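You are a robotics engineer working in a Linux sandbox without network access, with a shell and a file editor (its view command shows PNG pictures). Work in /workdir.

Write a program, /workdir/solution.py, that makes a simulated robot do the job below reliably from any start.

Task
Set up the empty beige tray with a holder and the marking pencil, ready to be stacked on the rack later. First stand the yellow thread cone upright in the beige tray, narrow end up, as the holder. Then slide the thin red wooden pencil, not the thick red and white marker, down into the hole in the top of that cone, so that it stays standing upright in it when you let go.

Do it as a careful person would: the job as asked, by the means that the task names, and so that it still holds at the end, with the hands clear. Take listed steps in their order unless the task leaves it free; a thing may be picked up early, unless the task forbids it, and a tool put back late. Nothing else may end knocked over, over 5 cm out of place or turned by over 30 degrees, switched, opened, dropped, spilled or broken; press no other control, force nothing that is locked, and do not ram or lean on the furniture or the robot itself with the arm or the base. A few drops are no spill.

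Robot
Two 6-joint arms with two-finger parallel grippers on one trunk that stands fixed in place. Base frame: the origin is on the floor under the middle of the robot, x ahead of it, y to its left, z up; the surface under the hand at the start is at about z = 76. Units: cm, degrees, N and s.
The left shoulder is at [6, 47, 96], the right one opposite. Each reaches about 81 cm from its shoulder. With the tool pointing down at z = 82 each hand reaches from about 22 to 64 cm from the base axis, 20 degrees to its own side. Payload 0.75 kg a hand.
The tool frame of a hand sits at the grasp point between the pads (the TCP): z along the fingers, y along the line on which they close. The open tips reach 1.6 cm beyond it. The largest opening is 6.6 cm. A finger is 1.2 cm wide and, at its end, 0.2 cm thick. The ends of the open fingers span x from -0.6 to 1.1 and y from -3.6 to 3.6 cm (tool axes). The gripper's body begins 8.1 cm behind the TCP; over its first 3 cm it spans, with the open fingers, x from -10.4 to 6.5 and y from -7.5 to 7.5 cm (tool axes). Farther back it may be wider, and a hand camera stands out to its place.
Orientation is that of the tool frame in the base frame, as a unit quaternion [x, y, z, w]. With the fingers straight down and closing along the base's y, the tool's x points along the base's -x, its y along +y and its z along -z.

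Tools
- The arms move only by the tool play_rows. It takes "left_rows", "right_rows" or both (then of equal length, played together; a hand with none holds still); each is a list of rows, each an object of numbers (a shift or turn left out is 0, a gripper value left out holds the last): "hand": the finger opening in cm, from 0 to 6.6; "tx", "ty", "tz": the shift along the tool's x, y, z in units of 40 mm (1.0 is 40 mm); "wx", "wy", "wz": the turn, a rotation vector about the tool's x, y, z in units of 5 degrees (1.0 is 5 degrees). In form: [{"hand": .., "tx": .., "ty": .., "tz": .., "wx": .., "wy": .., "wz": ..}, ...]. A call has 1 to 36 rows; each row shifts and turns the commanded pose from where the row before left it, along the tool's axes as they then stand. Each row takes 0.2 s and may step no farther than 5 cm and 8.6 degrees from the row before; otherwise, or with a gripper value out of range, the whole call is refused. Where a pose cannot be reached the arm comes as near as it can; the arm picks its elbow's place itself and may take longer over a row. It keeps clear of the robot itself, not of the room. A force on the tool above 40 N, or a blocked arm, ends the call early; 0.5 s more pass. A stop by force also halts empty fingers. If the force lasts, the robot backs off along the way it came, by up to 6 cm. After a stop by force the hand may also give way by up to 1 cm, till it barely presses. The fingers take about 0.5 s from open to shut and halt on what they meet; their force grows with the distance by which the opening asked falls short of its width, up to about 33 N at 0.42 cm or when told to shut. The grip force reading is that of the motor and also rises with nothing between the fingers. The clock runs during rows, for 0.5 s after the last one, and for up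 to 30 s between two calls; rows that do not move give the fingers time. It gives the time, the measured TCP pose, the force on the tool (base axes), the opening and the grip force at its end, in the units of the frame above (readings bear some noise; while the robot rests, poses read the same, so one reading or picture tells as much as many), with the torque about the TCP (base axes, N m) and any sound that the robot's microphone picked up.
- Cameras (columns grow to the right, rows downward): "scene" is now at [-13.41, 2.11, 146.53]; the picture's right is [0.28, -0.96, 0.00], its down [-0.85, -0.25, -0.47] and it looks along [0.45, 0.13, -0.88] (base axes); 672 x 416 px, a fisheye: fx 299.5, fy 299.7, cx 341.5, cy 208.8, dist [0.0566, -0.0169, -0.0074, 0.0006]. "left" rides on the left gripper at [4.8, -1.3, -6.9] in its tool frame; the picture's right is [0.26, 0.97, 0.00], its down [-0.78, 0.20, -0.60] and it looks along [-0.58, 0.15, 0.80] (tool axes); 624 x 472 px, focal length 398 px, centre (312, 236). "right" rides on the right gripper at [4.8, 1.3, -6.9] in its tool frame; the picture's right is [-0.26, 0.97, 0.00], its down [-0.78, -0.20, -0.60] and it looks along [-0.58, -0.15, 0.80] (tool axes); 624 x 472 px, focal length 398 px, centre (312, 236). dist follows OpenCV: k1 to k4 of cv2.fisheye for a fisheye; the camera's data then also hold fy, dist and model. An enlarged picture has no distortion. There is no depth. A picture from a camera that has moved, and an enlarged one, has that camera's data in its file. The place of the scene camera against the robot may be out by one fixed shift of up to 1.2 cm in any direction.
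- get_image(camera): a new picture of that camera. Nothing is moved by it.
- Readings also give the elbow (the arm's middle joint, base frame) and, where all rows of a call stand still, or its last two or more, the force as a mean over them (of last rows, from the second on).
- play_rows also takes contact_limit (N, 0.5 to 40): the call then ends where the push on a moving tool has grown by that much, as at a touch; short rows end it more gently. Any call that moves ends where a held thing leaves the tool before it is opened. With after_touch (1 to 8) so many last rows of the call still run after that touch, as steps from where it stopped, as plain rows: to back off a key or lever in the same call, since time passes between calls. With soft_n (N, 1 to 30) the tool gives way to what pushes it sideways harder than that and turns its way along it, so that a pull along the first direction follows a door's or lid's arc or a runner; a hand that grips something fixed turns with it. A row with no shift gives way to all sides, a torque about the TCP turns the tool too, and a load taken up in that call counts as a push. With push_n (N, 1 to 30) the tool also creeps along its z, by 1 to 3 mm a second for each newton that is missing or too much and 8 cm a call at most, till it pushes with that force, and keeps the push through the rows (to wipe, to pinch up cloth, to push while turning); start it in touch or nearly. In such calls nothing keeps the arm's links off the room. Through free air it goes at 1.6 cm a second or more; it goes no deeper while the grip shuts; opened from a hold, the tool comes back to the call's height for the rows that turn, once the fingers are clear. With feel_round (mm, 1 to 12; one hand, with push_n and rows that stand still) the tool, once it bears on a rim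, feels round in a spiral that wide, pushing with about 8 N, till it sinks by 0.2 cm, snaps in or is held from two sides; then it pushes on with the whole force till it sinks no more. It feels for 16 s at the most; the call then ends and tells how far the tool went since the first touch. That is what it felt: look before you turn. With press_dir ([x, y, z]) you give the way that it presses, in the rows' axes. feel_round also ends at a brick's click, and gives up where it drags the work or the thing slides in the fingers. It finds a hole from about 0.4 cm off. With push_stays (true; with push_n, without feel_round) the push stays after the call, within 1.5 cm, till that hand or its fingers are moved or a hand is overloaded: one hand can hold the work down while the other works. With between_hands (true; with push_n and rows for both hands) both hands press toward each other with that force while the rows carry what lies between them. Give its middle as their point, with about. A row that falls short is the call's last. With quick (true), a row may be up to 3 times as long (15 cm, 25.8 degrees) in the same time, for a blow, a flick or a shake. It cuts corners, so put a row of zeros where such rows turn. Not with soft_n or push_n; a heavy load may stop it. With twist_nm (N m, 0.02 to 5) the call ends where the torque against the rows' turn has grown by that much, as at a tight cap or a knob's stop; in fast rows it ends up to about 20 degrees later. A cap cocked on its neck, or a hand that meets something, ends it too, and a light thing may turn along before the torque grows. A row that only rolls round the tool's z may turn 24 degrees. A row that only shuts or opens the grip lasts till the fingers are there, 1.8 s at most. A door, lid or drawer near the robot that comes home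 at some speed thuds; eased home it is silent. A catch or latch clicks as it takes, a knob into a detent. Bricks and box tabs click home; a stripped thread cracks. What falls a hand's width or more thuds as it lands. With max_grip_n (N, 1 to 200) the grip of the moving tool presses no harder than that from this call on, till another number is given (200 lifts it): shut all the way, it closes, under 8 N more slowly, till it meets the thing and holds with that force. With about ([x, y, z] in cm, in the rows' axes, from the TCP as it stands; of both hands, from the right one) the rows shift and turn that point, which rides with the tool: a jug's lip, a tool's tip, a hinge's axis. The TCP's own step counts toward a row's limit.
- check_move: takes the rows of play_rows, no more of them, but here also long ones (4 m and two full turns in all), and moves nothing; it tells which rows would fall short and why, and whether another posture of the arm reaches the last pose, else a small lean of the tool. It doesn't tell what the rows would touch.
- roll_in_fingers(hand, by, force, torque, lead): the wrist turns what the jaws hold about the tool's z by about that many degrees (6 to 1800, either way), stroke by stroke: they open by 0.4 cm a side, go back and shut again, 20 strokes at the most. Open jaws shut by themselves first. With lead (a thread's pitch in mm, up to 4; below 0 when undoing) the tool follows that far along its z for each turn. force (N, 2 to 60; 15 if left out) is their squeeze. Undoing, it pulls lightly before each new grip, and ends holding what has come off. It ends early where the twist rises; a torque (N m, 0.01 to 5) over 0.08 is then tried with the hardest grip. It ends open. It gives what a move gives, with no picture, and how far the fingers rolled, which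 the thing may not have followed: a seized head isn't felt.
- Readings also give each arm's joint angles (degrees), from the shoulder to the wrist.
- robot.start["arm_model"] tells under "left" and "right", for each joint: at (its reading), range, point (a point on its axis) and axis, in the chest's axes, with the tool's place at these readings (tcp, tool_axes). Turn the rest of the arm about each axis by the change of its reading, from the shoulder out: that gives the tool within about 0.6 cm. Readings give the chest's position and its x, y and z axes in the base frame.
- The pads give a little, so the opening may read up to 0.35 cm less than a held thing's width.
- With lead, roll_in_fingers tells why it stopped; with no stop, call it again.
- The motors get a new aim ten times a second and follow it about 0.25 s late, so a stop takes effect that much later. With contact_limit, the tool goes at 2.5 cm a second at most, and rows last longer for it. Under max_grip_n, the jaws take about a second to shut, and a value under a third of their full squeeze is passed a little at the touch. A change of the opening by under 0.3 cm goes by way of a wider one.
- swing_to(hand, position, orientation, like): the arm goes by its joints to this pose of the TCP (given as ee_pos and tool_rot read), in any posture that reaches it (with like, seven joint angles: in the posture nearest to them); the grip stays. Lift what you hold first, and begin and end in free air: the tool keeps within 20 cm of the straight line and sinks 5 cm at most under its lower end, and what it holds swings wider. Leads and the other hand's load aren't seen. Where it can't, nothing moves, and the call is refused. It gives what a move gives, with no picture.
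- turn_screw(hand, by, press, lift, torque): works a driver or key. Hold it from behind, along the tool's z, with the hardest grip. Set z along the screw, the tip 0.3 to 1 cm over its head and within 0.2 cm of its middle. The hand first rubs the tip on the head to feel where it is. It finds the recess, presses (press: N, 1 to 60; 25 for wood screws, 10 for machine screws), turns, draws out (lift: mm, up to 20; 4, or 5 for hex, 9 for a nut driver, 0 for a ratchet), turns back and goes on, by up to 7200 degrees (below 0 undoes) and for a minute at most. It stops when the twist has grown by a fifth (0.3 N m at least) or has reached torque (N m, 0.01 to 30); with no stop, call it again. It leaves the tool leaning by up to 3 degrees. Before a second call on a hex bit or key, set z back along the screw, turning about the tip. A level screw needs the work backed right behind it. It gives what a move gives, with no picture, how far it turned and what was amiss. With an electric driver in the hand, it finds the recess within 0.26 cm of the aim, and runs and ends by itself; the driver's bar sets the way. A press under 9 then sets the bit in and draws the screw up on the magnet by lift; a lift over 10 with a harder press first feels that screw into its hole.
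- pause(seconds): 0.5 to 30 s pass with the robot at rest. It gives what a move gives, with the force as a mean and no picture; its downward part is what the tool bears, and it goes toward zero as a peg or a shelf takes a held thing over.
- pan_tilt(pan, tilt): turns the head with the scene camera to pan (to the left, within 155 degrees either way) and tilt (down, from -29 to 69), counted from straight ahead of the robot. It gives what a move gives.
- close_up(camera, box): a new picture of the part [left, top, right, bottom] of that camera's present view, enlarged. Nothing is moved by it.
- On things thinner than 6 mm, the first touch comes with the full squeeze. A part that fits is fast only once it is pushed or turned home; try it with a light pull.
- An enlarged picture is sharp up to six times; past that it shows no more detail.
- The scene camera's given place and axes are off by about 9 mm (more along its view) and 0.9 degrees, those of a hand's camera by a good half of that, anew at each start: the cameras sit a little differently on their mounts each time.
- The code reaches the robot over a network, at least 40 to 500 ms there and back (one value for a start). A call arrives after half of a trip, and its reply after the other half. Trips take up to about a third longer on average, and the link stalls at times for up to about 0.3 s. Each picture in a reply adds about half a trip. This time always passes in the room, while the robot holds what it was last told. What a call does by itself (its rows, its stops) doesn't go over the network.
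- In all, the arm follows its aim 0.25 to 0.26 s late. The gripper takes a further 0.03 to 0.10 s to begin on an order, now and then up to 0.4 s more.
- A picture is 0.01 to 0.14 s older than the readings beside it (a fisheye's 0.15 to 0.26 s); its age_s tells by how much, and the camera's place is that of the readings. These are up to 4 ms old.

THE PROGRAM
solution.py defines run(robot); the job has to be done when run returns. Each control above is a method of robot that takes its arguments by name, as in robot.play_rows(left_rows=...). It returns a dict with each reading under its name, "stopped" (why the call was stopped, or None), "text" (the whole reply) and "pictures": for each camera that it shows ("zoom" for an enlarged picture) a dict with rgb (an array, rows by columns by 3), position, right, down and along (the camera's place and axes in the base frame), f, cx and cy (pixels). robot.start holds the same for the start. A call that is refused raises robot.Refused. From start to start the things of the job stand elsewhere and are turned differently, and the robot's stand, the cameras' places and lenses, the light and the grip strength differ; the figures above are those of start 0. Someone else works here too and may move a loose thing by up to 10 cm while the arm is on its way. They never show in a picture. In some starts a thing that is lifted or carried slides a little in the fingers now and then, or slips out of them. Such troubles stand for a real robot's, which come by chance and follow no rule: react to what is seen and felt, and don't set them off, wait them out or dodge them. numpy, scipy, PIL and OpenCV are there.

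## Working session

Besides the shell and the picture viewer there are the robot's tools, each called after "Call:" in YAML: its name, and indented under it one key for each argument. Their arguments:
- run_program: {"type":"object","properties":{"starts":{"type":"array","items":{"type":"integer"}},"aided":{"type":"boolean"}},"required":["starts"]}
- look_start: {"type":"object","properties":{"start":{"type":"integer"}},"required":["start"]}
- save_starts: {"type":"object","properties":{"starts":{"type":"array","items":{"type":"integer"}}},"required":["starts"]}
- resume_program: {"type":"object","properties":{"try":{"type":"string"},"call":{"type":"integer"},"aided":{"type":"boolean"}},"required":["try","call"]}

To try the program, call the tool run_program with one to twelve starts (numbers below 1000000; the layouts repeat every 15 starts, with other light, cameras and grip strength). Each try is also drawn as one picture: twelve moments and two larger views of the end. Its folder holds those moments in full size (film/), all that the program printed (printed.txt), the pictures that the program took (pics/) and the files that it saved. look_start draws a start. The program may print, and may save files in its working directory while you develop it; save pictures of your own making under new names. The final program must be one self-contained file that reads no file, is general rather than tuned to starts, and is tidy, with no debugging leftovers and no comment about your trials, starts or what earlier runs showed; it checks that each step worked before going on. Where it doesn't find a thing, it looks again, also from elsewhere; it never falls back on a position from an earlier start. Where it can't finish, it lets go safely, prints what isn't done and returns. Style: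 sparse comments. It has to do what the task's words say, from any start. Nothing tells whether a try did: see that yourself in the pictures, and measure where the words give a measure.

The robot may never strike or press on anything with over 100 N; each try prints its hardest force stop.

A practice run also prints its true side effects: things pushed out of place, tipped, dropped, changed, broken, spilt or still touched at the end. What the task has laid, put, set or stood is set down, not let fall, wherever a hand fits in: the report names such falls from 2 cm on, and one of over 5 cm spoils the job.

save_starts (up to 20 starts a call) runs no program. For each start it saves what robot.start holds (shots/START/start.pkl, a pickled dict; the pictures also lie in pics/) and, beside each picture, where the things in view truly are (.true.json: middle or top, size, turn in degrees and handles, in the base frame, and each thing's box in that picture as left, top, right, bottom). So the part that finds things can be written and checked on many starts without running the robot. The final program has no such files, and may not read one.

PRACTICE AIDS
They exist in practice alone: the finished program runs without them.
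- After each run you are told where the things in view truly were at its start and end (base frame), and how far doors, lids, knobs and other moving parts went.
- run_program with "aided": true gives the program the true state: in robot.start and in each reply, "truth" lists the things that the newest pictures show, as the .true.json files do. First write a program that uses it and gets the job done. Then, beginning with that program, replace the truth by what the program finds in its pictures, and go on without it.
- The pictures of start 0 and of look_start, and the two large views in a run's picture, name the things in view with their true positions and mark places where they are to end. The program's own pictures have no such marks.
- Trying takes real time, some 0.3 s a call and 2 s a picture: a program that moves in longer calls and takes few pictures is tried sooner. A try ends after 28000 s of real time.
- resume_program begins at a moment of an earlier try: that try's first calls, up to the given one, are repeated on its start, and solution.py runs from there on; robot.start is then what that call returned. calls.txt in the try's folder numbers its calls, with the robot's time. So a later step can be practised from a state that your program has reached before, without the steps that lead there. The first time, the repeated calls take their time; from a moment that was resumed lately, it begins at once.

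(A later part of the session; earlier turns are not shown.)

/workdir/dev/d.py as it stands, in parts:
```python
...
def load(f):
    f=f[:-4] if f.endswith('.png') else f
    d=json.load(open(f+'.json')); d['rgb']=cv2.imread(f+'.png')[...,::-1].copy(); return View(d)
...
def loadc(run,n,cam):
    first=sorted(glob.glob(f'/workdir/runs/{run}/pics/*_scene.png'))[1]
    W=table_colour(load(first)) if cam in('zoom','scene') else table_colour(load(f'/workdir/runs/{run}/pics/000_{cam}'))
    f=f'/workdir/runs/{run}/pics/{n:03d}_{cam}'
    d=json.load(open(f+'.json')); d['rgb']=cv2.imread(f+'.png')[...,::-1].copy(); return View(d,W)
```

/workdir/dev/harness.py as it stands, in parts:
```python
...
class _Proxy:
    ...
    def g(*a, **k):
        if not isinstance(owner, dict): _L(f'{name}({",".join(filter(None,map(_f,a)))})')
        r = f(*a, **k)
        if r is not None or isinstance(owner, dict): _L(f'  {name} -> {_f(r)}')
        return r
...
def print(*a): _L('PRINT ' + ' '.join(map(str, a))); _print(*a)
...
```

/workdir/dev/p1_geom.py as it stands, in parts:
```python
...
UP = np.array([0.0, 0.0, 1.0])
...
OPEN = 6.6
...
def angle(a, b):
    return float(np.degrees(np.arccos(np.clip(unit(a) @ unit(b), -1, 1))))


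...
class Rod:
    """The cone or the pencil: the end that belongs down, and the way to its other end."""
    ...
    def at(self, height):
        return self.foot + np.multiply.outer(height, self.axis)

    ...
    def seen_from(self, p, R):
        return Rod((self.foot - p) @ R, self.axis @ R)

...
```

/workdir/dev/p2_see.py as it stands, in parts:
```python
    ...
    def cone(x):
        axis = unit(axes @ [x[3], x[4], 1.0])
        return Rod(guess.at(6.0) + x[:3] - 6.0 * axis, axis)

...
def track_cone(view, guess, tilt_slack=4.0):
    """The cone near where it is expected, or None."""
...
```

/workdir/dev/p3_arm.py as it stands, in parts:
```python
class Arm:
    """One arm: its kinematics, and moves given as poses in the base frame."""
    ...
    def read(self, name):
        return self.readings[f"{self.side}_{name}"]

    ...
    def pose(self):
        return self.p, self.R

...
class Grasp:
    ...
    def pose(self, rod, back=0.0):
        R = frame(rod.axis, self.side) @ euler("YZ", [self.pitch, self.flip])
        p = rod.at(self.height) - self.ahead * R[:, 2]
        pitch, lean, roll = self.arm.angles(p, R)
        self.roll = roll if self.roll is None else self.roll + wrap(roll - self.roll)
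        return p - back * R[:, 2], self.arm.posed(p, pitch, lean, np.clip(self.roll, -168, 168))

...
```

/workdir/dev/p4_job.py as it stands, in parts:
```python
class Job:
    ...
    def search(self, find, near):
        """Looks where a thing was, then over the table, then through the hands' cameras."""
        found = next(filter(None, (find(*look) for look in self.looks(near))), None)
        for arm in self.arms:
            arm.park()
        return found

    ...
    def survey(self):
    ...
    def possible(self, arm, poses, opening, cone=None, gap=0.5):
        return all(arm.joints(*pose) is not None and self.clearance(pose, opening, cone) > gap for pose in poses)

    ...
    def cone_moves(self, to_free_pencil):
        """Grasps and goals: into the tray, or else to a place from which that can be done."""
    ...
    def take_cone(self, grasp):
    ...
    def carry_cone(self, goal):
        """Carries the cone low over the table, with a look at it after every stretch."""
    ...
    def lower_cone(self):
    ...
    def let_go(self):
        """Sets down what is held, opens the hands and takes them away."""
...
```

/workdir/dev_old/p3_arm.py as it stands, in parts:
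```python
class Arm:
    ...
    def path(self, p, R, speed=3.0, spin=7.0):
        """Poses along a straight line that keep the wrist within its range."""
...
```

Call:
run_program:
  starts: [207]
  aided: true

```text
start 207: the program ran to its end; ended at 195 s after 146 calls; force stops 0; side effects: none; picture: runs/030_start207/film.png
truly, at the start (base frame, cm): thread cone middle [48.2, -38.3, 81.8], turned -4.0 degrees; button tray middle [34.3, -7.7, 77.0], turned 160.0 degrees; pencil middle [33.1, -33.6, 76.4], turned -63.0 degrees; thread cone middle [58.0, 29.0, 88.2], turned 90.0 degrees; full bobbin middle [70.3, 45.0, 76.8], turned 90.0 degrees; empty bobbin middle [70.3, 41.8, 76.8], turned 90.0 degrees; bobbin tray middle [72.0, 45.0, 76.8], turned 94.0 degrees; empty bobbin middle [73.7, 48.2, 76.8], turned 90.0 degrees; full bobbin middle [73.7, 45.0, 76.8], turned 90.0 degrees; full bobbin middle [73.7, 41.8, 76.8], turned 90.0 degrees
truly, at the end (base frame, cm): thread cone middle [34.3, -6.4, 82.2], turned 31.0 degrees; button tray middle [34.3, -7.7, 77.0], turned 160.0 degrees; pencil middle [34.4, -6.3, 85.0], turned -126.0 degrees; marker pen middle [37.5, -65.1, 76.9], turned 90.0 degrees; thread cone middle [58.0, 29.0, 88.2], turned 90.0 degrees
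truly, parts that move: lamp gooseneck turns from 0 (shut) to -30 (open) degrees: 0.2 at the start, 0.2 to 0.2 on the way, 0.2 at the end; lamp button slides from 0 (shut) to 2 (open) mm: -0 at the start, -0 to -0 on the way, -0 at the end; presser foot lifter turns from 0 (shut) to 70 (open) degrees: -0 at the start, -0 to -0 on the way, -0 at the end; needle bar slides from 0 (shut) to 31 (open) mm: 0 at the start, 0 to 0 on the way, 0 at the end; presser foot slides from -1 (shut) to 11 (open) mm: 0.1 at the start, 0.1 to 0.1 on the way, 0.1 at the end; table drawer slides from 0 (shut) to 220 (open) mm: 0 at the start, 0 to 0 on the way, 0 at the end; lamp head turns from 0 (shut) to 40 (open) degrees: 0 at the start, 0 to 0 on the way, 0 at the end
Setback: the cone has slid in the fingers
Done: the cone stands in the tray and the pencil stands in the cone.
```

```bash
cd /workdir && ./lg 030_start207 0 85 all
```

```text
 0 0.0 survey()
 1 3.9 T thread cone ([48.2, -38.3, 81.8], -4.0, 0)
 1 3.9 T button tray ([34.3, -7.7, 77.0], 160.0, 0)
 1 3.9 T pencil ([33.1, -33.6, 76.4], -63.0, 0)
 1 3.9 > r n16 p[28.18, -49.97, 111.77] F[9.5, 0.3, 7.8] w6.61 g0.1 q[-8, -24, 0, 103, 0, 102, 0] 
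 2 5.9 > l n7 p[28.32, 50.04, 111.75] F[10.9, 0.7, 4.5] w6.6 g0.0 q[-8, -24, 0, 103, 0, 101, 0] 
 6 7.2 find_cone -> Rod([48.34 -38.49 76.22],[0. 0. 1.],tilt 0.0)
 7 7.2 find_cone -> Rod([48.4 -38.59 76.21],[0. 0. 1.],tilt 0.0)
 8 7.2 find_tray -> (Tray([34.6 -8.3 76.],159),0.73)
 9 7.2 take_cone(Grasp(right,h7.4,side[0.98 0.19 0.],p150,f0.0,roll0.0))
 10 11.4 > r n3 6.6 {'max_grip_n': 16} p[28.12, -50.03, 111.7] F[6.9, -0.1, 3.3] w6.61 g0.1 q[-8, -24, 0, 103, 0, 102, 0] 
 11 14.3 > r n11 p[35.94, -39.61, 100.7] F[-0.1, -1.5, 6.5] w6.61 g0.1 q[14, -27, 0, 132, -1, 45, 0] 
 12 15.8 > r n4 p[43.39, -39.33, 99.59] F[-10.9, -0.3, -3.5] w6.61 g0.1 q[12, -11, 0, 120, 0, 42, 0] 
 13 17.2 > r n4 p[44.25, -39.5, 92.36] F[0.8, 2.5, 6.5] w6.61 g0.1 q[11, -4, 0, 128, 0, 26, 0] 
 14 18.1 > r n1 p[43.75, -39.62, 91.6] F[1.7, 0.9, 5.8] w6.61 g0.0 q[11, -4, 0, 129, 0, 24, 0] 
 15 18.1 track_cone -> Rod([47.18 -37.81 75.89],[0.03 -0. 1.],tilt 1.5)
 16 18.1 find_cone -> Rod([48.21 -38.47 76.32],[0. 0. 1.],tilt 0.0)
 16 18.1 calibrate([-1.03 0.78 -0.32])
 17 20.3 > r n2 p[42.72, -38.82, 90.76] F[12.1, 1.8, -3.8] w6.61 g0.1 q[13, -4, 0, 131, -2, 24, 4] 
 18 21.2 > r n1 p[42.5, -38.7, 91.1] F[12.3, 1.4, -3.8] w6.61 g0.1 q[13, -5, 0, 131, -2, 24, 4] 
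 19 22.1 > r n1 p[42.49, -38.68, 91.41] F[7.8, 2.1, -5.9] w6.61 g0.0 q[13, -5, 0, 131, -2, 24, 4] 
 20 22.1 track_cone -> Rod([47.09 -37.94 75.89],[0.04 0. 1.],tilt 2.3)
 21 24.3 > r n6 p[45.09, -38.31, 88.28] F[-11.9, -2.3, 3.4] w6.61 g0.1 q[13, 3, 0, 129, -3, 16, 5] 
 22 25.3 > r n2 p[45.28, -38.35, 87.2] F[-10.7, -1.3, 3.6] w6.61 g0.0 q[13, 5, 0, 129, -3, 16, 4] 
 23 25.3 track_cone -> Rod([47.08 -37.74 76.02],[0.04 -0. 1.],tilt 2.5)
 24 27.4 > r n5 p[47.28, -37.97, 83.61] F[-8.9, -3.6, 4.8] w6.61 g0.0 q[13, 14, 0, 126, -6, 11, 7] 
 25 27.4 track_cone -> Rod([47.19 -37.66 76.21],[0.04 -0. 1.],tilt 2.0)
 26 29.6 T thread cone ([48.2, -38.0, 81.8], -5.0, 0)
 26 29.6 > r n3 0.0 p[47.39, -37.79, 83.57] F[-10.0, -0.9, 2.3] w4.68 g14.5 q[13, 14, 0, 126, -3, 11, 5] 
 27 29.6 track_cone -> Rod([47.2 -37.32 76.24],[0.04 -0. 1.],tilt 2.3)
 27 29.6 carry_cone(Rod([33.54 -7.56 76.4],[0. 0. 1.],tilt 0.0))
 28 32.3 T thread cone ([47.5, -38.2, 82.0], -11.0, 0)
 28 32.3 > r n6 p[47.05, -38.0, 85.96] F[6.0, 0.4, -2.5] w4.13 g14.5 q[13, 10, 0, 124, -2, 18, 3] 
 28 32.3 cone_slid()
 29 32.3 track_cone -> Rod([46.35 -37.61 76.28],[0.05 -0.01 1.],tilt 2.7)
 29 32.3 cone_slid -> True
 29 32.3 PRINT Setback: the cone has slid in the fingers
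 29 32.3 let_go()
 30 34.1 > r n3 p[47.09, -37.97, 86.01] F[6.1, 0.4, -1.7] w4.13 g14.3 q[13, 10, 0, 124, -2, 18, 3] 
 30 34.1 lower_cone()
 31 36.2 T thread cone ([48.2, -38.1, 82.3], -11.0, 2)
 31 36.2 > r n7 {'push_n': 2.5} p[47.63, -37.84, 86.31] F[3.2, 1.1, 4.3] w4.13 g14.1 q[13, 10, 0, 124, -3, 16, 4] 
 32 37.0 > r n1 p[47.49, -37.86, 86.23] F[3.3, 0.3, -3.2] w4.13 g14.1 q[13, 10, 0, 124, -3, 16, 4] 
 32 37.0 release(6.60)
 33 38.5 T thread cone ([48.2, -38.1, 81.8], -11.0, 0)
 33 38.5 > r n3 6.6 p[47.45, -37.95, 86.2] F[-0.3, -1.8, -4.2] w6.63 g0.0 q[13, 10, 0, 124, -4, 16, 5] 
 34 41.2 > r n10 p[43.11, -38.79, 95.47] F[7.0, -2.0, -6.6] w6.63 g0.0 q[13, -8, 0, 125, -2, 34, 3] 
 34 41.2 survey()
 35 42.5 > r n3 p[42.91, -38.83, 99.83] F[1.4, 0.5, -8.7] w6.63 g0.1 q[13, -12, 0, 120, -2, 44, 3] 
 36 45.3 > r n11 p[28.21, -50.03, 112.02] F[4.4, 1.3, -8.1] w6.63 g0.1 q[-8, -25, 0, 103, 1, 102, -1] 
 38 45.3 find_cone -> Rod([47.33 -37.58 76.23],[0. 0. 1.],tilt 0.0)
 39 45.3 find_tray -> (Tray([33.3 -7.5 76.],159),0.74)
 40 45.3 take_cone(Grasp(right,h7.4,side[0.97 0.22 0.],p150,f0.0,roll0.0))
 41 48.1 > r n3 6.6 {'max_grip_n': 16} p[28.19, -50.05, 112.11] F[3.6, -0.4, -5.6] w6.63 g0.0 q[-8, -25, 0, 102, 1, 102, -1] 
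 42 50.8 > r n10 p[42.61, -38.86, 101.24] F[0.3, -0.3, 7.6] w6.63 g0.0 q[13, -14, 0, 120, -1, 43, 0] 
 43 52.5 > r n5 p[42.63, -38.5, 91.96] F[0.8, 0.1, 6.2] w6.63 g0.2 q[13, -6, 0, 130, 0, 25, 0] 
 44 52.5 track_cone -> Rod([47.07 -37.73 75.91],[0.04 0. 1.],tilt 2.2)
 45 52.5 find_cone -> Rod([47.2 -37.51 76.31],[0. 0. 1.],tilt 0.0)
 45 52.5 calibrate([0.03 -0.14 -0.33])
 46 54.2 > r n1 p[42.7, -38.71, 91.51] F[1.3, 0.4, 7.7] w6.63 g0.0 q[13, -5, 0, 131, 0, 24, 0] 
 47 54.2 track_cone -> Rod([47.02 -37.7 75.9],[0.05 0. 1.],tilt 2.6)
 48 56.4 > r n6 p[44.77, -38.39, 86.67] F[-11.0, -0.3, 3.6] w6.63 g0.0 q[12, 5, 0, 130, 0, 16, -1] 
 49 57.3 > r n1 p[45.26, -38.28, 87.06] F[-10.4, -4.0, -0.5] w6.63 g0.1 q[12, 5, 0, 129, 0, 16, 0] 
 50 57.3 track_cone -> Rod([47.03 -37.51 76.01],[0.04 -0. 1.],tilt 2.5)
 51 59.3 > r n5 p[47.18, -37.63, 83.76] F[-10.5, -3.0, 4.1] w6.63 g0.0 q[13, 13, 0, 126, 0, 11, 0] 
 52 59.3 track_cone -> Rod([47.14 -37.42 76.13],[0.04 -0.01 1.],tilt 2.1)
 53 61.6 T thread cone ([48.2, -37.8, 81.8], -12.0, 1)
 53 61.6 > r n3 0.0 p[47.39, -37.5, 83.84] F[-8.1, -3.1, 2.1] w4.58 g13.9 q[13, 14, 0, 126, 0, 11, 0] 
 54 61.6 track_cone -> Rod([47.14 -37.19 76.15],[0.04 -0. 1.],tilt 2.5)
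 54 61.6 carry_cone(Rod([33.33 -7.61 76.4],[0. 0. 1.],tilt 0.0))
 55 63.8 T thread cone ([47.8, -37.8, 83.9], -12.0, 1)
 55 63.8 > r n6 p[47.02, -37.53, 85.96] F[0.2, 0.4, -12.5] w4.58 g14.0 q[13, 10, 0, 124, 0, 18, 0] 
 55 63.8 cone_slid()
 56 63.8 track_cone -> Rod([46.62 -37.25 78.27],[0.06 0. 1.],tilt 3.4)
 56 63.8 cone_slid -> False
 57 65.4 T thread cone ([47.7, -37.7, 85.6], -12.0, 1)
 57 65.4 > r n3 p[46.9, -37.56, 87.7] F[0.9, 1.1, -12.3] w4.58 g14.5 q[13, 8, 0, 123, 0, 21, 0] 
 57 65.4 cone_slid()
 58 65.4 track_cone -> Rod([46.52 -37.24 80.02],[0.06 0. 1.],tilt 3.2)
 58 65.4 cone_slid -> False
 59 67.8 T thread cone ([46.1, -33.1, 86.1], -5.0, 0)
 59 67.8 > r n7 p[45.25, -33.1, 88.13] F[14.7, 5.2, -6.6] w4.58 g14.2 q[20, 6, 0, 124, 0, 21, 0] 
 59 67.8 cone_slid()
 60 67.8 track_cone -> Rod([44.89 -32.8 80.45],[0.04 0.01 1.],tilt 2.6)
 60 67.8 cone_slid -> False
 61 70.2 T thread cone ([43.9, -28.4, 85.9], 2.0, 1)
 61 70.2 > r n7 p[43.15, -28.56, 87.95] F[11.5, 4.3, -4.2] w4.58 g14.0 q[26, 6, 0, 125, 0, 19, 0] 
 61 70.2 cone_slid()
 62 70.2 track_cone -> Rod([42.88 -28.27 80.23],[0.03 0.01 1.],tilt 1.6)
 62 70.2 cone_slid -> False
 63 72.6 T thread cone ([41.6, -23.9, 86.0], 9.0, 1)
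 63 72.6 > r n7 p[40.8, -24.17, 88.01] F[-3.7, -3.5, -0.2] w4.58 g14.2 q[34, 6, 0, 125, -2, 19, 2] 
 63 72.6 cone_slid()
 64 72.6 track_cone -> Rod([40.62 -23.93 80.31],[0.01 0.01 1.],tilt 0.9)
 64 72.6 cone_slid -> False
 65 75.0 T thread cone ([39.6, -19.2, 86.2], 16.0, 2)
 65 75.0 > r n7 p[38.83, -19.56, 88.14] F[-9.8, -7.5, 0.2] w4.58 g14.3 q[40, 8, 0, 123, -2, 18, 1] 
 65 75.0 cone_slid()
 66 75.0 track_cone -> Rod([38.7 -19.2 80.45],[-0. -0. 1.],tilt 0.0)
 66 75.0 cone_slid -> False
 67 77.4 T thread cone ([37.5, -14.7, 85.7], 21.0, 2)
 67 77.4 > r n7 p[36.79, -15.24, 87.65] F[-7.4, -8.6, 1.4] w4.58 g14.7 q[46, 11, 0, 120, -1, 19, 1] 
 67 77.4 cone_slid()
 68 77.4 track_cone -> Rod([36.57 -15. 79.94],[0.01 0.01 1.],tilt 0.6)
 68 77.4 cone_slid -> False
 69 80.0 T thread cone ([35.4, -10.0, 85.7], 27.0, 2)
 69 80.0 > r n7 p[34.82, -10.58, 87.65] F[-8.3, -10.0, 1.4] w4.58 g14.1 q[52, 14, 0, 115, -2, 21, 1] 
 69 80.0 cone_slid()
 70 80.0 track_cone -> Rod([34.58 -10.35 79.95],[0.01 0.01 1.],tilt 0.6)
 70 80.0 cone_slid -> False
 71 82.1 T thread cone ([33.9, -7.0, 85.8], 31.0, 1)
 71 82.1 > r n5 p[33.32, -7.72, 87.66] F[-5.1, -8.1, 1.4] w4.58 g14.2 q[55, 16, 0, 111, 0, 23, 0] 
 71 82.1 cone_slid()
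 72 82.1 track_cone -> Rod([32.97 -7.48 79.93],[0.02 0.01 1.],tilt 1.1)
 72 82.1 cone_slid -> False
 72 82.1 follow_tray(Rod([33.33 -7.61 76.4],[0. 0. 1.],tilt 0.0))
 73 82.1 find_tray -> (Tray([33.3 -7.6 76.],162),0.41)
 73 82.1 track_cone -> Rod([33.93 -6.89 79.03],[0. -0.03 1.],tilt 1.8)
 73 82.1 calibrate([0.04 -0.81 0.])
 73 82.1 lower_cone()
 74 85.7 T thread cone ([34.1, -6.6, 83.6], 31.0, 2)
 74 85.7 > r n6 p[33.52, -7.34, 85.49] F[1.8, 0.8, 5.7] w4.58 g14.3 q[55, 19, 0, 112, 1, 19, -1] 
 75 87.8 T thread cone ([34.2, -6.6, 82.3], 31.0, 2)
 75 87.8 > r n7 {'push_n': 2.5} p[33.56, -7.29, 84.16] F[1.5, 2.4, 5.7] w4.58 g14.3 q[55, 21, 0, 112, 1, 16, -1] 
 76 89.8 > r n7 {'push_n': 2.5} p[33.6, -7.18, 84.06] F[1.1, 2.1, 7.6] w4.58 g14.1 q[55, 21, 0, 112, 1, 16, -1] 
 77 90.7 > r n1 p[33.6, -7.18, 84.05] F[1.9, -0.2, 2.1] w4.58 g14.1 q[55, 21, 0, 112, 1, 16, -1] 
 77 90.7 release(6.60)
 78 92.1 > r n3 6.6 p[33.54, -7.28, 83.97] F[-1.7, -2.7, 3.3] w6.59 g0.0 q[55, 21, 0, 112, 0, 16, -1] 
 79 94.8 > r n10 p[30.92, -10.96, 92.47] F[8.6, 10.6, -4.9] w6.59 g0.1 q[55, 5, 0, 116, 0, 30, 0] 
 79 94.8 survey()
 80 96.3 > r n4 p[30.7, -11.13, 99.7] F[2.0, 1.9, -8.7] w6.59 g0.1 q[55, -1, 0, 108, 0, 44, 0] 
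 81 100.9 > r n19 p[27.65, -50.37, 112.01] F[-7.1, 2.9, -8.5] w6.59 g0.1 q[-11, -26, 0, 103, 2, 102, -3] 
 82 101.8 > r n1 p[27.97, -50.1, 112.03] F[-9.0, 0.3, -8.9] w6.59 g0.1 q[-8, -25, 0, 103, 0, 102, 0] 
 84 101.8 find_cone -> Rod([33.85 -7.22 76.22],[0. 0. 1.],tilt 0.0)
 85 101.8 find_tray -> (Tray([33.6 -8.5 76.],159),0.65)
```

```bash
cd /workdir && ls dev dev_old; grep -n "max_grip" -r dev dev_old --include=*.py | cut -c1-170; for r in runs/0*; do n=$(grep -c "slid in" $r/printed.txt); m=$(grep -c "cone has left" $r/printed.txt); [ $((n+m)) -gt 0 ] && echo $r slid $n left $m; done
```

```text
dev:
d.py
ds.py
e10.py
e11.py
e2.py
e3.py
e4.py
e5.py
e6.py
e7.py
e8.py
e9.py
ej.py
harness.py
inject.py
lib0.py
mont.py
p1_geom.py
p2_see.py
p3_arm.py
p4_job.py

dev_old:
d.py
e2.py
e3.py
e4.py
e5.py
e6.py
e7.py
ej.py
lib0.py
mont.py
p1_geom.py
p2_see.py
p3_arm.py
dev/p4_job.py:192:        arm.grip(OPEN, max_grip_n=16)
dev/p4_job.py:361:            arm.grip(OPEN, max_grip_n=200)
runs/009_start12 slid 2 left 0
runs/010_start12 slid 1 left 0
runs/010_start4 slid 1 left 0
runs/010_start5 slid 0 left 1
runs/011_start5 slid 1 left 0
runs/011_start6 slid 1 left 0
runs/011_start8 slid 0 left 1
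runs/016_start5 slid 1 left 0
runs/017_start103 slid 0 left 2
runs/017_start113 slid 1 left 1
runs/019_start119 slid 0 left 1
runs/023_start123 slid 1 left 0
runs/025_start8 slid 1 left 0
runs/027_start5 slid 1 left 0
runs/027_start6 slid 2 left 0
runs/027_start9 slid 2 left 0
runs/029_start207 slid 5 left 0
runs/030_start207 slid 1 left 0
```

```bash
cd /workdir && cat > /tmp/st.py <<'E'
import glob,re,os
for r in sorted(glob.glob('/workdir/runs/0*')):
    f=r+'/log.txt'
    if not os.path.exists(f): continue
    L=open(f).read().splitlines(); holds=[]; cur=None
    for l in L:
        if 'take_cone(' in l: cur=dict(seq='',w=[],x=re.search(r'p\d+',l).group(0)); holds.append(cur)
        if cur is None: continue
        m=re.search(r'cone_slid -> (\w+)',l)
        if m: cur['seq']+= 'S' if m.group(1)=='True' else '.'
        if 'cone has left' in l: cur['seq']+='X'
        if 'INJECT' in l.upper(): cur['seq']+='I'
        m=re.search(r'> . n3 0.0 .* w([\d.]+)',l)
        if m and not cur['w']: cur['w']=m.group(1)
    s=[f"{h['x']}/{h['w']}:{h['seq']}" for h in holds if h['seq']]
    if any('S' in h['seq'] or 'X' in h['seq'] for h in holds): print(os.path.basename(r),s)
E
python3 /tmp/st.py; cat dev/inject.py; for r in runs/0*; do m=$(grep -c "pencil has left\|cannot be put in\|not to be seen in the f" $r/printed.txt); [ $m -gt 0 ] && echo -n "$(basename $r):$m "; done
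```

```text
010_start5 ['p150/5.1:X']
011_start5 ['p150/5.07:.S', 'p135/4.98:......']
011_start6 ['p120/4.59:.....S']
011_start8 ['p135/4.87:........', 'p125/4.98:.......X']
016_start5 ['p135/4.8:......S']
017_start103 ['p150/5.03:..', 'p150/4.97:X', 'p150/5.12:...X', 'p135/4.92:......']
017_start113 ['p150/4.68:X', 'p135/4.71:S', 'p135/4.67:.......']
019_start119 ['p110/4.52:X', 'p135/4.65:.......']
023_start123 ['p120/4.61:.S', 'p135/4.53:..', 'p115/4.65:.........']
024_start1 ['p120/4.59:..S........I']
025_start8 ['p135/4.93:...S', 'p135/4.73:......I']
027_start10 ['p150/4.91:....IS', 'p150/5.13:.....']
027_start12 ['p150/4.56:......IS', 'p115/4.87:...........']
027_start13 ['p150/4.86:....IS', 'p150/4.8:.....']
027_start5 ['p150/5.04:...I', 'p150/5.0:S', 'p150/4.9:.....']
027_start6 ['p150/4.76:S', 'p150/4.7:I', 'p150/4.64:S', 'p150/4.7:......']
027_start9 ['p150/4.7:.S', 'p150/4.67:I', 'p150/4.66:..', 'p150/4.68:S', 'p150/4.71:......']
028_start28 ['p150/4.79:....S...I']
030_start207 ['p150/4.68:S', 'p150/4.58:.........']


# ---- practice only: lets the load go at a random moment ----
_J = {}
_ji = Job.__init__
def _jinit(self, robot):
    _ji(self, robot); _J['job'] = self
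Job.__init__ = _jinit
_pg = _Proxy.__getattr__
def _pget(s, name):
    call = _pg(s, name)
    if name != 'play_rows': return call
    def c(**k):
        job = _J.get('job')
        if 'rng' not in _J:
            _J['rng'] = np.random.default_rng(int(abs(np.sum(s.start['pictures']['scene']['rgb'].astype(np.int64)))) + SEED)
            _J['delay'] = _J['rng'].uniform(*WINDOW); _J['left'] = 1
            _L(f'INJECT delay {_J["delay"]:.1f}')
        if job and job.load == TARGET and (NEAR is None or apart(job.holder.p, job.cone.foot) < NEAR) and _J['left'] and f'{job.holder.side}_rows' in k:
            key = f'{job.holder.side}_rows'; rows = k[key]
            t0 = _J.setdefault('t0', _state['t'])
            n = int((t0 + _J['delay'] - _state['t']) / 0.2)
            if n < len(rows) and 'hand' not in rows[0]:
                _J['left'] -= 1
                _L('INJECT now')
                if n > 0: call(**{**k, key: rows[:n]})
                call(**{key: [{'hand': 2.5 if TARGET == 'pencil' else 6.6}, {}, {}, {}]})
                r = dict(call(**{key: [{'hand': 0.0}, {}, {}]}))
                r['stopped'] = 'the held thing left the tool'
                return r
        return call(**k)
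    return c
_Proxy.__getattr__ = _pget
TARGET, WINDOW, SEED, NEAR = 'pencil', (0, 0.6), 3, 6
012_start5:1 017_start103:1 017_start109:2 025_start10:1 025_start5:2 
```

```bash
cd /workdir && cat > dev/gtest.py <<'E'


# ---- practice only: lifts the cone with two grip forces ----
_F = {'f': 16}
_og = Arm.grip
def _grip(self, opening, **o):
    if 'max_grip_n' in o: o['max_grip_n'] = _F['f']
    return _og(self, opening, **o)
Arm.grip = _grip
def _run(robot):
    job = Job(robot); out = []
    for i in range(14):
        _F['f'] = (16, 200)[i % 2]
        try:
            job.survey()
            grasp, goal = next((g, goal) for g, goal in job.cone_moves(False) if job.possible(g.arm, [g.pose(job.cone, 9.5), g.pose(job.cone)], OPEN))
            job.take_cone(grasp)
            w = grasp.arm.width; g = grasp.arm.read('grasp_force')
            tag = f"F{_F['f']} w{w} g{g}"
            out.append(tag + ' ?')
            job.carry_cone(Rod(job.cone.foot + [0, 0.1, 0], UP))
            out[-1] = tag + f' held w{grasp.arm.width}'
            job.lower_cone()
        except Setback as s:
            out.append(f'   {s} w{job.arms[0].width}')
            job.let_go()
    print('\n'.join(out))
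E
./build gtest.py
```

```text
1430 solution.py
```

Call:
run_program:
  starts: [207,113]
  aided: true

```text
start 207: the program ran to its end; ended at 562 s after 431 calls; force stops 0; side effects: none; picture: runs/031_start207/film.png
truly, at the start (base frame, cm): thread cone middle [48.2, -38.3, 81.8], turned -4.0 degrees; button tray middle [34.3, -7.7, 77.0], turned 160.0 degrees; pencil middle [33.1, -33.6, 76.4], turned -63.0 degrees; thread cone middle [58.0, 29.0, 88.2], turned 90.0 degrees; full bobbin middle [70.3, 45.0, 76.8], turned 90.0 degrees; empty bobbin middle [70.3, 41.8, 76.8], turned 90.0 degrees; bobbin tray middle [72.0, 45.0, 76.8], turned 94.0 degrees; empty bobbin middle [73.7, 48.2, 76.8], turned 90.0 degrees; full bobbin middle [73.7, 45.0, 76.8], turned 90.0 degrees; full bobbin middle [73.7, 41.8, 76.8], turned 90.0 degrees
truly, at the end (base frame, cm): thread cone middle [53.2, -33.9, 81.8], turned -11.0 degrees; button tray middle [34.3, -7.7, 77.0], turned 160.0 degrees; pencil middle [33.1, -33.6, 76.4], turned -63.0 degrees; lamp button middle [61.1, -39.5, 79.7], slid to -0.0 (shut 0.0, open 0.2); gooseneck lamp middle [59.5, -39.5, 77.7], turned 90.0 degrees; lamp gooseneck middle [67.8, -40.7, 92.3], turned to 0.2 degrees (shut 0.0, open -30.0); pocket piece middle [56.5, -18.0, 76.0]; pattern weight middle [56.0, -55.0, 78.2], turned 90.0 degrees; presser foot lifter middle [80.8, -38.5, 87.8], turned to -0.0 degrees (shut 0.0, open 70.0); marker pen middle [37.5, -65.1, 76.9], turned 90.0 degrees; pattern weight middle [58.0, -67.0, 78.2], turned 90.0 degrees; pocket facing middle [56.5, -2.0, 76.0]; presser foot middle [86.5, -38.0, 79.8], slid to 0.01 (shut -0.1, open 1.1); table drawer middle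 [42.7, -4.0, 66.2], slid to 0.0 (shut 0.0, open 22.0); lamp head middle [88.1, -47.8, 94.1], turned to 0.0 degrees (shut 0.0, open 40.0); thread cone middle [58.0, 29.0, 88.2], turned 90.0 degrees
truly, parts that move: lamp gooseneck turns from 0 (shut) to -30 (open) degrees: 0.2 at the start, 0.2 to 0.2 on the way, 0.2 at the end; lamp button slides from 0 (shut) to 2 (open) mm: -0 at the start, -0 to -0 on the way, -0 at the end; presser foot lifter turns from 0 (shut) to 70 (open) degrees: -0 at the start, -0 to -0 on the way, -0 at the end; needle bar slides from 0 (shut) to 31 (open) mm: 0 at the start, 0 to 0 on the way, 0 at the end; presser foot slides from -1 (shut) to 11 (open) mm: 0.1 at the start, 0.1 to 0.1 on the way, 0.1 at the end; table drawer slides from 0 (shut) to 220 (open) mm: 0 at the start, 0 to 0 on the way, 0 at the end; lamp head turns from 0 (shut) to 40 (open) degrees: 0 at the start, 0 to 0 on the way, 0 at the end
F16 w4.62 g14.6 held w4.62
F200 w4.58 g21.1 held w4.56
F16 w4.59 g14.7 held w4.59
F200 w4.52 g20.8 held w4.52
F16 w4.56 g14.3 held w4.56
F200 w4.59 g21.1 held w4.59
F16 w4.59 g14.2 held w4.6
F200 w4.53 g21.5 ?
   the cone has slid in the fingers w4.16
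F16 w4.61 g14.2 held w4.61
F200 w4.55 g20.7 held w4.55
F16 w4.61 g14.3 held w4.61
F200 w4.57 g20.8 held w4.57
F16 w4.6 g14.6 held w4.46
F200 w4.59 g21.4 held w4.59

start 113: the program ran to its end; ended at 591 s after 440 calls; force stops 0; side effects: none; picture: runs/031_start113/film.png
truly, at the start (base frame, cm): thread cone middle [33.1, -17.1, 81.8], turned 158.0 degrees; button tray middle [33.7, 7.1, 77.0], turned 82.0 degrees; pencil middle [39.7, -36.6, 76.4], turned -27.0 degrees; thread cone middle [53.0, 34.0, 88.2], turned 90.0 degrees; flat screwdriver middle [58.8, 40.0, 77.2], turned 92.0 degrees; empty bobbin middle [65.3, 46.8, 76.8], turned 90.0 degrees; full bobbin middle [65.3, 50.0, 76.8], turned 90.0 degrees; bobbin tray middle [67.0, 50.0, 76.8], turned 94.0 degrees; full bobbin middle [68.7, 46.8, 76.8], turned 90.0 degrees; full bobbin middle [68.7, 50.0, 76.8], turned 90.0 degrees; empty bobbin middle [68.7, 53.2, 76.8], turned 90.0 degrees; test swatch middle [51.0, 18.0, 76.0]; lamp gooseneck middle [62.8, -35.7, 92.3], turned to 0.2 degrees (shut 0.0, open -30.0)
truly, at the end (base frame, cm): thread cone middle [35.9, -8.7, 81.8], turned 152.0 degrees; button tray middle [33.7, 7.1, 77.0], turned 82.0 degrees; pencil middle [39.7, -36.6, 76.4], turned -27.0 degrees; pocket piece middle [51.5, -13.0, 76.0]; pocket facing middle [51.5, 3.0, 76.0]; gooseneck lamp middle [54.5, -34.5, 77.7], turned 90.0 degrees; lamp gooseneck middle [62.8, -35.7, 92.3], turned to 0.2 degrees (shut 0.0, open -30.0); thread cone middle [53.0, 34.0, 88.2], turned 90.0 degrees; test swatch middle [51.0, 18.0, 76.0]; marker pen middle [32.5, -51.1, 76.9], turned 90.0 degrees; pattern weight middle [51.0, -50.0, 78.2], turned 90.0 degrees
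truly, parts that move: lamp gooseneck turns from 0 (shut) to -30 (open) degrees: 0.2 at the start, 0.2 to 0.2 on the way, 0.2 at the end; lamp button slides from 0 (shut) to 2 (open) mm: -0 at the start, -0 to -0 on the way, -0 at the end
F16 w4.64 g15.1 held w4.64
F200 w4.63 g32.9 ?
   the cone has slid in the fingers w4.18
F16 w4.72 g15.7 ?
   the cone has slid in the fingers w4.78
F200 w4.65 g32.5 held w4.65
F16 w4.71 g14.9 ?
   the cone has slid in the fingers w4.79
F200 w4.68 g33.2 held w4.68
F16 w4.67 g14.4 ?
   the cone has slid in the fingers w3.86
F200 w4.63 g32.9 held w4.63
F16 w4.87 g16.3 held w4.87
F200 w4.83 g33.2 held w4.83
F16 w4.82 g15.9 held w4.82
F200 w4.82 g33.0 held w4.82
F16 w4.8 g15.9 held w4.78
F200 w4.74 g32.9 held w4.74
```

```bash
cd /workdir && ./build
```

```text
1403 solution.py
```

Call:
resume_program:
  try: "runs/029_start207"
  call: 17
  aided: true

```text
start 207: the program crashed; ended at 24 s after 0 calls; force stops 0; side effects: none; picture: runs/032_start207/film.png
truly, at the start (base frame, cm): thread cone middle [48.2, -38.3, 81.8], turned -4.0 degrees; button tray middle [34.3, -7.7, 77.0], turned 160.0 degrees; pencil middle [33.1, -33.6, 76.4], turned -63.0 degrees; thread cone middle [58.0, 29.0, 88.2], turned 90.0 degrees; full bobbin middle [70.3, 45.0, 76.8], turned 90.0 degrees; empty bobbin middle [70.3, 41.8, 76.8], turned 90.0 degrees; bobbin tray middle [72.0, 45.0, 76.8], turned 94.0 degrees; empty bobbin middle [73.7, 48.2, 76.8], turned 90.0 degrees; full bobbin middle [73.7, 45.0, 76.8], turned 90.0 degrees; full bobbin middle [73.7, 41.8, 76.8], turned 90.0 degrees
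truly, at the end (base frame, cm): thread cone middle [44.1, -43.5, 81.8], turned 10.0 degrees; button tray middle [34.3, -7.7, 77.0], turned 160.0 degrees; pencil middle [33.1, -33.6, 76.4], turned -63.0 degrees; marker pen middle [37.5, -65.1, 76.9], turned 90.0 degrees; thread cone middle [58.0, 29.0, 88.2], turned 90.0 degrees
truly, parts that move: lamp gooseneck turns from 0 (shut) to -30 (open) degrees: 0.2 at the start, 0.2 to 0.2 on the way, 0.2 at the end; lamp button slides from 0 (shut) to 2 (open) mm: -0 at the start, -0 to -0 on the way, -0 at the end; presser foot lifter turns from 0 (shut) to 70 (open) degrees: -0 at the start, -0 to -0 on the way, -0 at the end; presser foot slides from -1 (shut) to 11 (open) mm: 0.1 at the start, 0.1 to 0.1 on the way, 0.1 at the end; table drawer slides from 0 (shut) to 220 (open) mm: 0 at the start, 0 to 0 on the way, 0 at the end; lamp head turns from 0 (shut) to 40 (open) degrees: 0 at the start, 0 to 0 on the way, 0 at the end
Traceback (most recent call last):
  File "solution.py", line 1401, in run
    try: _run(_Proxy(robot))
         ~~~~^^^^^^^^^^^^^^^
  File "solution.py", line 1332, in run
    if job.step():
       ~~~~~~~~^^
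  File "solution.py", line 804, in step
    self.survey()
    ~~~~~~~~~~~^^
  File "solution.py", line 1390, in g
    r = f(*a, **k)
  File "solution.py", line 868, in survey
    self.eyes = self.eyes or Eyes(self.robot)
                             ~~~~^^^^^^^^^^^^
  File "solution.py", line 521, in __init__
    self.colours = {side: table_colour(View(robot.start["pictures"][side])) for side in ("left", "right")}
                                            ~~~~~~~~~~~~~~~~~~~~~~~^^^^^^
KeyError: 'left'
```

```bash
cd /workdir && cat > dev/resume.py <<'E'


# ---- practice only: start pictures for a resumed try ----
import json as _json, pickle as _pk
_run2 = run
def run(robot):
    for c in ('left', 'right'):
        f = f'/workdir/runs/{TRY}/pics/000_{c}'
        d = _json.load(open(f + '.json')); d['rgb'] = cv2.imread(f + '.png')[..., ::-1].copy()
        robot.start.setdefault('pictures', {})[c] = d
    if 'arm_model' not in robot.start: robot.start['arm_model'] = _pk.load(open('/workdir/shots/0/start.pkl', 'rb'))['arm_model']
    _run2(robot)
TRY = '029_start207'
E
./build resume.py
```

```text
1416 solution.py
```

Call:
resume_program:
  try: "runs/029_start207"
  call: 17
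  aided: true

```text
start 207: the program ran to its end; ended at 181 s after 117 calls; force stops 0; side effects: none; picture: runs/033_start207/film.png
truly, at the start (base frame, cm): thread cone middle [48.2, -38.3, 81.8], turned -4.0 degrees; button tray middle [34.3, -7.7, 77.0], turned 160.0 degrees; pencil middle [33.1, -33.6, 76.4], turned -63.0 degrees; thread cone middle [58.0, 29.0, 88.2], turned 90.0 degrees; full bobbin middle [70.3, 45.0, 76.8], turned 90.0 degrees; empty bobbin middle [70.3, 41.8, 76.8], turned 90.0 degrees; bobbin tray middle [72.0, 45.0, 76.8], turned 94.0 degrees; empty bobbin middle [73.7, 48.2, 76.8], turned 90.0 degrees; full bobbin middle [73.7, 45.0, 76.8], turned 90.0 degrees; full bobbin middle [73.7, 41.8, 76.8], turned 90.0 degrees
truly, at the end (base frame, cm): thread cone middle [34.5, -6.4, 82.2], turned 62.0 degrees; button tray middle [34.3, -7.7, 77.0], turned 160.0 degrees; pencil middle [34.7, -6.4, 85.0], turned -126.0 degrees; marker pen middle [37.5, -65.1, 76.9], turned 90.0 degrees; thread cone middle [58.0, 29.0, 88.2], turned 90.0 degrees
truly, parts that move: lamp gooseneck turns from 0 (shut) to -30 (open) degrees: 0.2 at the start, 0.2 to 0.2 on the way, 0.2 at the end; lamp button slides from 0 (shut) to 2 (open) mm: -0 at the start, -0 to -0 on the way, -0 at the end; presser foot lifter turns from 0 (shut) to 70 (open) degrees: -0 at the start, -0 to -0 on the way, -0 at the end; table drawer slides from 0 (shut) to 220 (open) mm: 0 at the start, 0 to 0 on the way, 0 at the end; presser foot slides from -1 (shut) to 11 (open) mm: 0.1 at the start, 0.1 to 0.1 on the way, 0.1 at the end
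Done: the cone stands in the tray and the pencil stands in the cone.
```

```bash
cd /workdir && ./lg 033_start207 0 32 all; cat > /tmp/c.py <<'E'
exec(open('/workdir/dev/ds.py').read())
for run,ns in (('029_start207',(29,35,38,41,43,45,72,74,77,104,107,109,111,137,139,141,167,169,172)),):
    for n in ns:
        v=loadc(run,n,'right')
        cam=np.array([4.8,1.3,-6.9]); A=np.column_stack([[-0.26,0.97,0],[-0.78,-0.2,-0.6],[-0.58,-0.15,0.8]])
        R=v.R@Rotation.from_matrix(A).as_matrix().T; p=v.p-R@cam
        c=track_cone(v,Rod(np.array([44.,-42.5,76]),UP),10.)
        print(n,p,'z',R[:,2],'pitch',round(angle(R[:,2],UP)),c and (c.foot,round(c.tilt,1)), c and c.seen_from(p,R).at(7.4))
E
./py /tmp/c.py
```

```text
 0 0.0 survey()
 1 25.6 T thread cone ([44.1, -43.5, 81.8], 10.0, 0)
 1 25.6 T button tray ([34.3, -7.7, 77.0], 160.0, 0)
 1 25.6 T pencil ([33.1, -33.6, 76.4], -63.0, 0)
 4 25.6 find_cone -> Rod([44.27 -43.67 76.22],[0. 0. 1.],tilt 0.0)
 5 25.6 find_cone -> Rod([44.35 -43.79 76.21],[0. 0. 1.],tilt 0.0)
 6 25.6 find_tray -> (Tray([34.6 -8.3 76.],159),0.74)
 7 25.6 take_cone(Grasp(right,h7.4,side[1. 0.08 0.],p150,f0.0,roll0.0))
 8 30.3 > r n3 6.6 {'max_grip_n': 16} p[27.83, -50.08, 112.51] F[-1.6, 1.0, -4.3] w6.61 g0.1 q[-9, -26, 0, 102, 1, 102, -1] 
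 9 32.7 > r n9 p[39.63, -44.32, 100.7] F[0.2, -1.5, 6.8] w6.61 g0.1 q[5, -21, 0, 127, -1, 44, 0] 
 10 34.2 > r n4 p[39.7, -44.18, 91.88] F[1.0, -2.2, 6.9] w6.61 g0.1 q[5, -12, 0, 138, 0, 25, 0] 
 11 34.2 track_cone -> Rod([43.03 -42.95 75.92],[0.04 -0. 1.],tilt 2.1)
 12 34.2 find_cone -> Rod([44.21 -43.69 76.28],[0. 0. 1.],tilt 0.0)
 12 34.2 calibrate([-1.05 0.81 -0.3])
 13 36.4 > r n2 p[38.44, -43.35, 90.59] F[13.1, -0.8, -1.6] w6.61 g0.1 q[7, -12, 0, 140, -2, 24, 4] 
 14 37.5 > r n2 p[38.55, -43.36, 91.4] F[13.0, -0.5, -3.9] w6.61 g0.1 q[7, -14, 0, 140, -4, 24, 5] 
 15 37.5 track_cone -> Rod([43.14 -43.09 75.88],[0.04 -0. 1.],tilt 2.2)
 16 39.7 > r n6 p[40.93, -43.24, 87.83] F[-10.4, -2.0, 3.5] w6.61 g0.1 q[7, -4, 0, 139, -4, 14, 5] 
 17 40.6 > r n1 p[41.2, -43.3, 87.11] F[-10.2, -2.2, 2.6] w6.61 g0.1 q[7, -2, 0, 139, -5, 14, 7] 
 18 40.6 track_cone -> Rod([43.07 -42.84 76.05],[0.04 -0.01 1.],tilt 2.4)
 19 42.6 > r n5 p[43.27, -42.96, 83.87] F[-9.5, -2.4, 5.1] w6.61 g0.0 q[7, 7, 0, 136, -7, 7, 9] 
 20 42.6 track_cone -> Rod([43.12 -42.73 76.15],[0.04 -0.01 1.],tilt 2.3)
 21 44.8 > r n3 0.0 p[43.52, -42.92, 83.96] F[-6.0, -1.6, 2.8] w4.82 g14.1 q[7, 7, 0, 136, -7, 7, 9] 
 22 44.8 track_cone -> Rod([43.16 -42.57 76.16],[0.04 0. 1.],tilt 2.2)
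 22 44.8 carry_cone(Rod([33.52 -7.54 76.4],[0. 0. 1.],tilt 0.0))
 23 46.9 T thread cone ([43.7, -43.2, 84.2], 12.0, 1)
 23 46.9 > r n6 p[43.04, -42.84, 86.36] F[0.8, 0.5, -12.3] w4.82 g15.3 q[6, 2, 0, 134, -1, 15, 2] 
 23 46.9 cone_slid()
 24 46.9 track_cone -> Rod([42.57 -42.45 78.57],[0.05 -0.01 1.],tilt 2.9)
 24 46.9 cone_slid -> False
 25 48.5 T thread cone ([43.7, -43.2, 85.7], 12.0, 1)
 25 48.5 > r n3 p[43.03, -42.91, 87.87] F[1.8, 1.5, -12.9] w4.82 g14.3 q[6, 0, 0, 133, 0, 19, 2] 
 25 48.5 cone_slid()
 26 48.5 track_cone -> Rod([42.55 -42.53 80.06],[0.05 -0.01 1.],tilt 3.0)
 26 48.5 cone_slid -> False
 27 51.0 T thread cone ([42.8, -38.4, 86.0], 19.0, 0)
 27 51.0 > r n7 p[42.15, -38.23, 88.14] F[10.4, 2.9, -4.7] w4.82 g14.7 q[14, -1, 0, 134, -2, 18, 3] 
 27 51.0 cone_slid()
 28 51.0 track_cone -> Rod([41.7 -37.94 80.34],[0.04 0.01 1.],tilt 2.3)
 28 51.0 cone_slid -> False
 29 53.4 T thread cone ([41.6, -33.5, 86.1], 27.0, 1)
 29 53.4 > r n7 p[40.95, -33.51, 88.26] F[6.2, 2.7, -0.2] w4.82 g14.3 q[22, -1, 0, 134, -4, 17, 5] 
 29 53.4 cone_slid()
 30 53.4 track_cone -> Rod([40.63 -33.3 80.46],[0.02 0.01 1.],tilt 1.2)
 30 53.4 cone_slid -> False
 31 55.8 T thread cone ([40.1, -28.6, 86.1], 35.0, 2)
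 31 55.8 > r n7 p[39.47, -28.75, 88.21] F[-10.3, -7.7, -0.9] w4.82 g14.2 q[29, 0, 0, 133, -4, 17, 4] 
 31 55.8 cone_slid()
 32 55.8 track_cone -> Rod([39.17 -28.54 80.39],[0.01 0.01 1.],tilt 0.9)
 32 55.8 cone_slid -> False
29 [ 39.56 -44.12  91.89] z [ 0.5   0.04 -0.86] pitch 150 (array([ 42.94, -42.95,  75.91]), 2.9) [1.01 0.81 9.35]
35 [ 38.37 -43.51  91.4 ] z [ 0.49  0.04 -0.87] pitch 150 (array([ 43.04, -43.07,  75.92]), 2.9) [-0.41 -0.01  9.52]
38 [ 41.17 -43.36  87.18] z [ 0.5   0.04 -0.87] pitch 150 (array([ 43.05, -42.83,  76.04]), 2.5) [-0.05  0.3   4.36]
41 [ 43.22 -42.94  83.83] z [ 0.5   0.05 -0.87] pitch 150 (array([ 43.13, -42.72,  76.16]), 2.2) [-0.04  0.12  0.33]
43 [ 43.4  -42.91  83.9 ] z [ 0.5   0.05 -0.86] pitch 150 (array([ 43.16, -42.53,  76.19]), 2.2) [0.1  0.36 0.31]
45 [ 42.95 -43.04  86.28] z [ 0.47  0.04 -0.88] pitch 152 (array([ 42.35, -42.61,  76.22]), 3.0) [1.42 0.37 2.27]
72 [ 43.26 -42.64  83.97] z [ 0.5   0.06 -0.87] pitch 150 (array([ 43.02, -42.24,  76.12]), 2.5) [0.14 0.28 0.45]
74 [ 43.41 -42.56  84.01] z [ 0.5   0.06 -0.86] pitch 150 (array([ 43.09, -42.23,  76.19]), 2.2) [0.21 0.37 0.37]
77 [ 42.89 -42.58  86.55] z [ 0.47  0.05 -0.88] pitch 152 (array([ 42.41, -42.29,  76.84]), 2.3) [1.24 0.36 1.97]
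104 [ 43.34 -42.29  83.76] z [ 0.49  0.06 -0.87] pitch 150 (array([ 43.23, -42.11,  76.18]), 2.2) [-0.05  0.06  0.24]
107 [ 43.53 -42.29  83.81] z [ 0.5   0.06 -0.86] pitch 150 (array([ 43.29, -41.9 ,  76.21]), 1.9) [0.07 0.34 0.2 ]
109 [ 42.96 -42.27  86.09] z [ 0.47  0.06 -0.88] pitch 152 (array([ 42.55, -41.88,  78.47]), 3.0) [0.1  0.34 0.21]
111 [ 43.06 -42.27  87.89] z [ 0.48  0.06 -0.88] pitch 151 (array([ 42.49, -41.9 ,  76.06]), 2.2) [2.34 0.37 3.77]
137 [ 43.19 -41.91  84.01] z [ 0.5   0.07 -0.87] pitch 150 (array([ 43.  , -41.58,  76.11]), 2.4) [0.14 0.22 0.52]
139 [ 43.34 -41.82  84.12] z [ 0.5   0.07 -0.86] pitch 150 (array([ 43.04, -41.51,  76.17]), 2.4) [0.23 0.33 0.51]
141 [ 43.1  -41.87  86.49] z [ 0.47  0.06 -0.88] pitch 151 (array([ 42.43, -41.67,  76.31]), 2.5) [1.62 0.33 2.29]
167 [ 43.13 -41.63  83.78] z [ 0.49  0.07 -0.87] pitch 150 (array([ 43.  , -41.35,  76.16]), 2.2) [-0.04  0.17  0.29]
169 [ 43.3  -41.58  83.82] z [ 0.5   0.07 -0.87] pitch 150 (array([ 43.03, -41.29,  76.18]), 2.1) [0.08 0.32 0.23]
172 [ 42.78 -41.54  86.33] z [ 0.47  0.07 -0.88] pitch 152 (array([ 41.95, -41.24,  76.79]), 2.6) [1.41 0.37 1.68]
```

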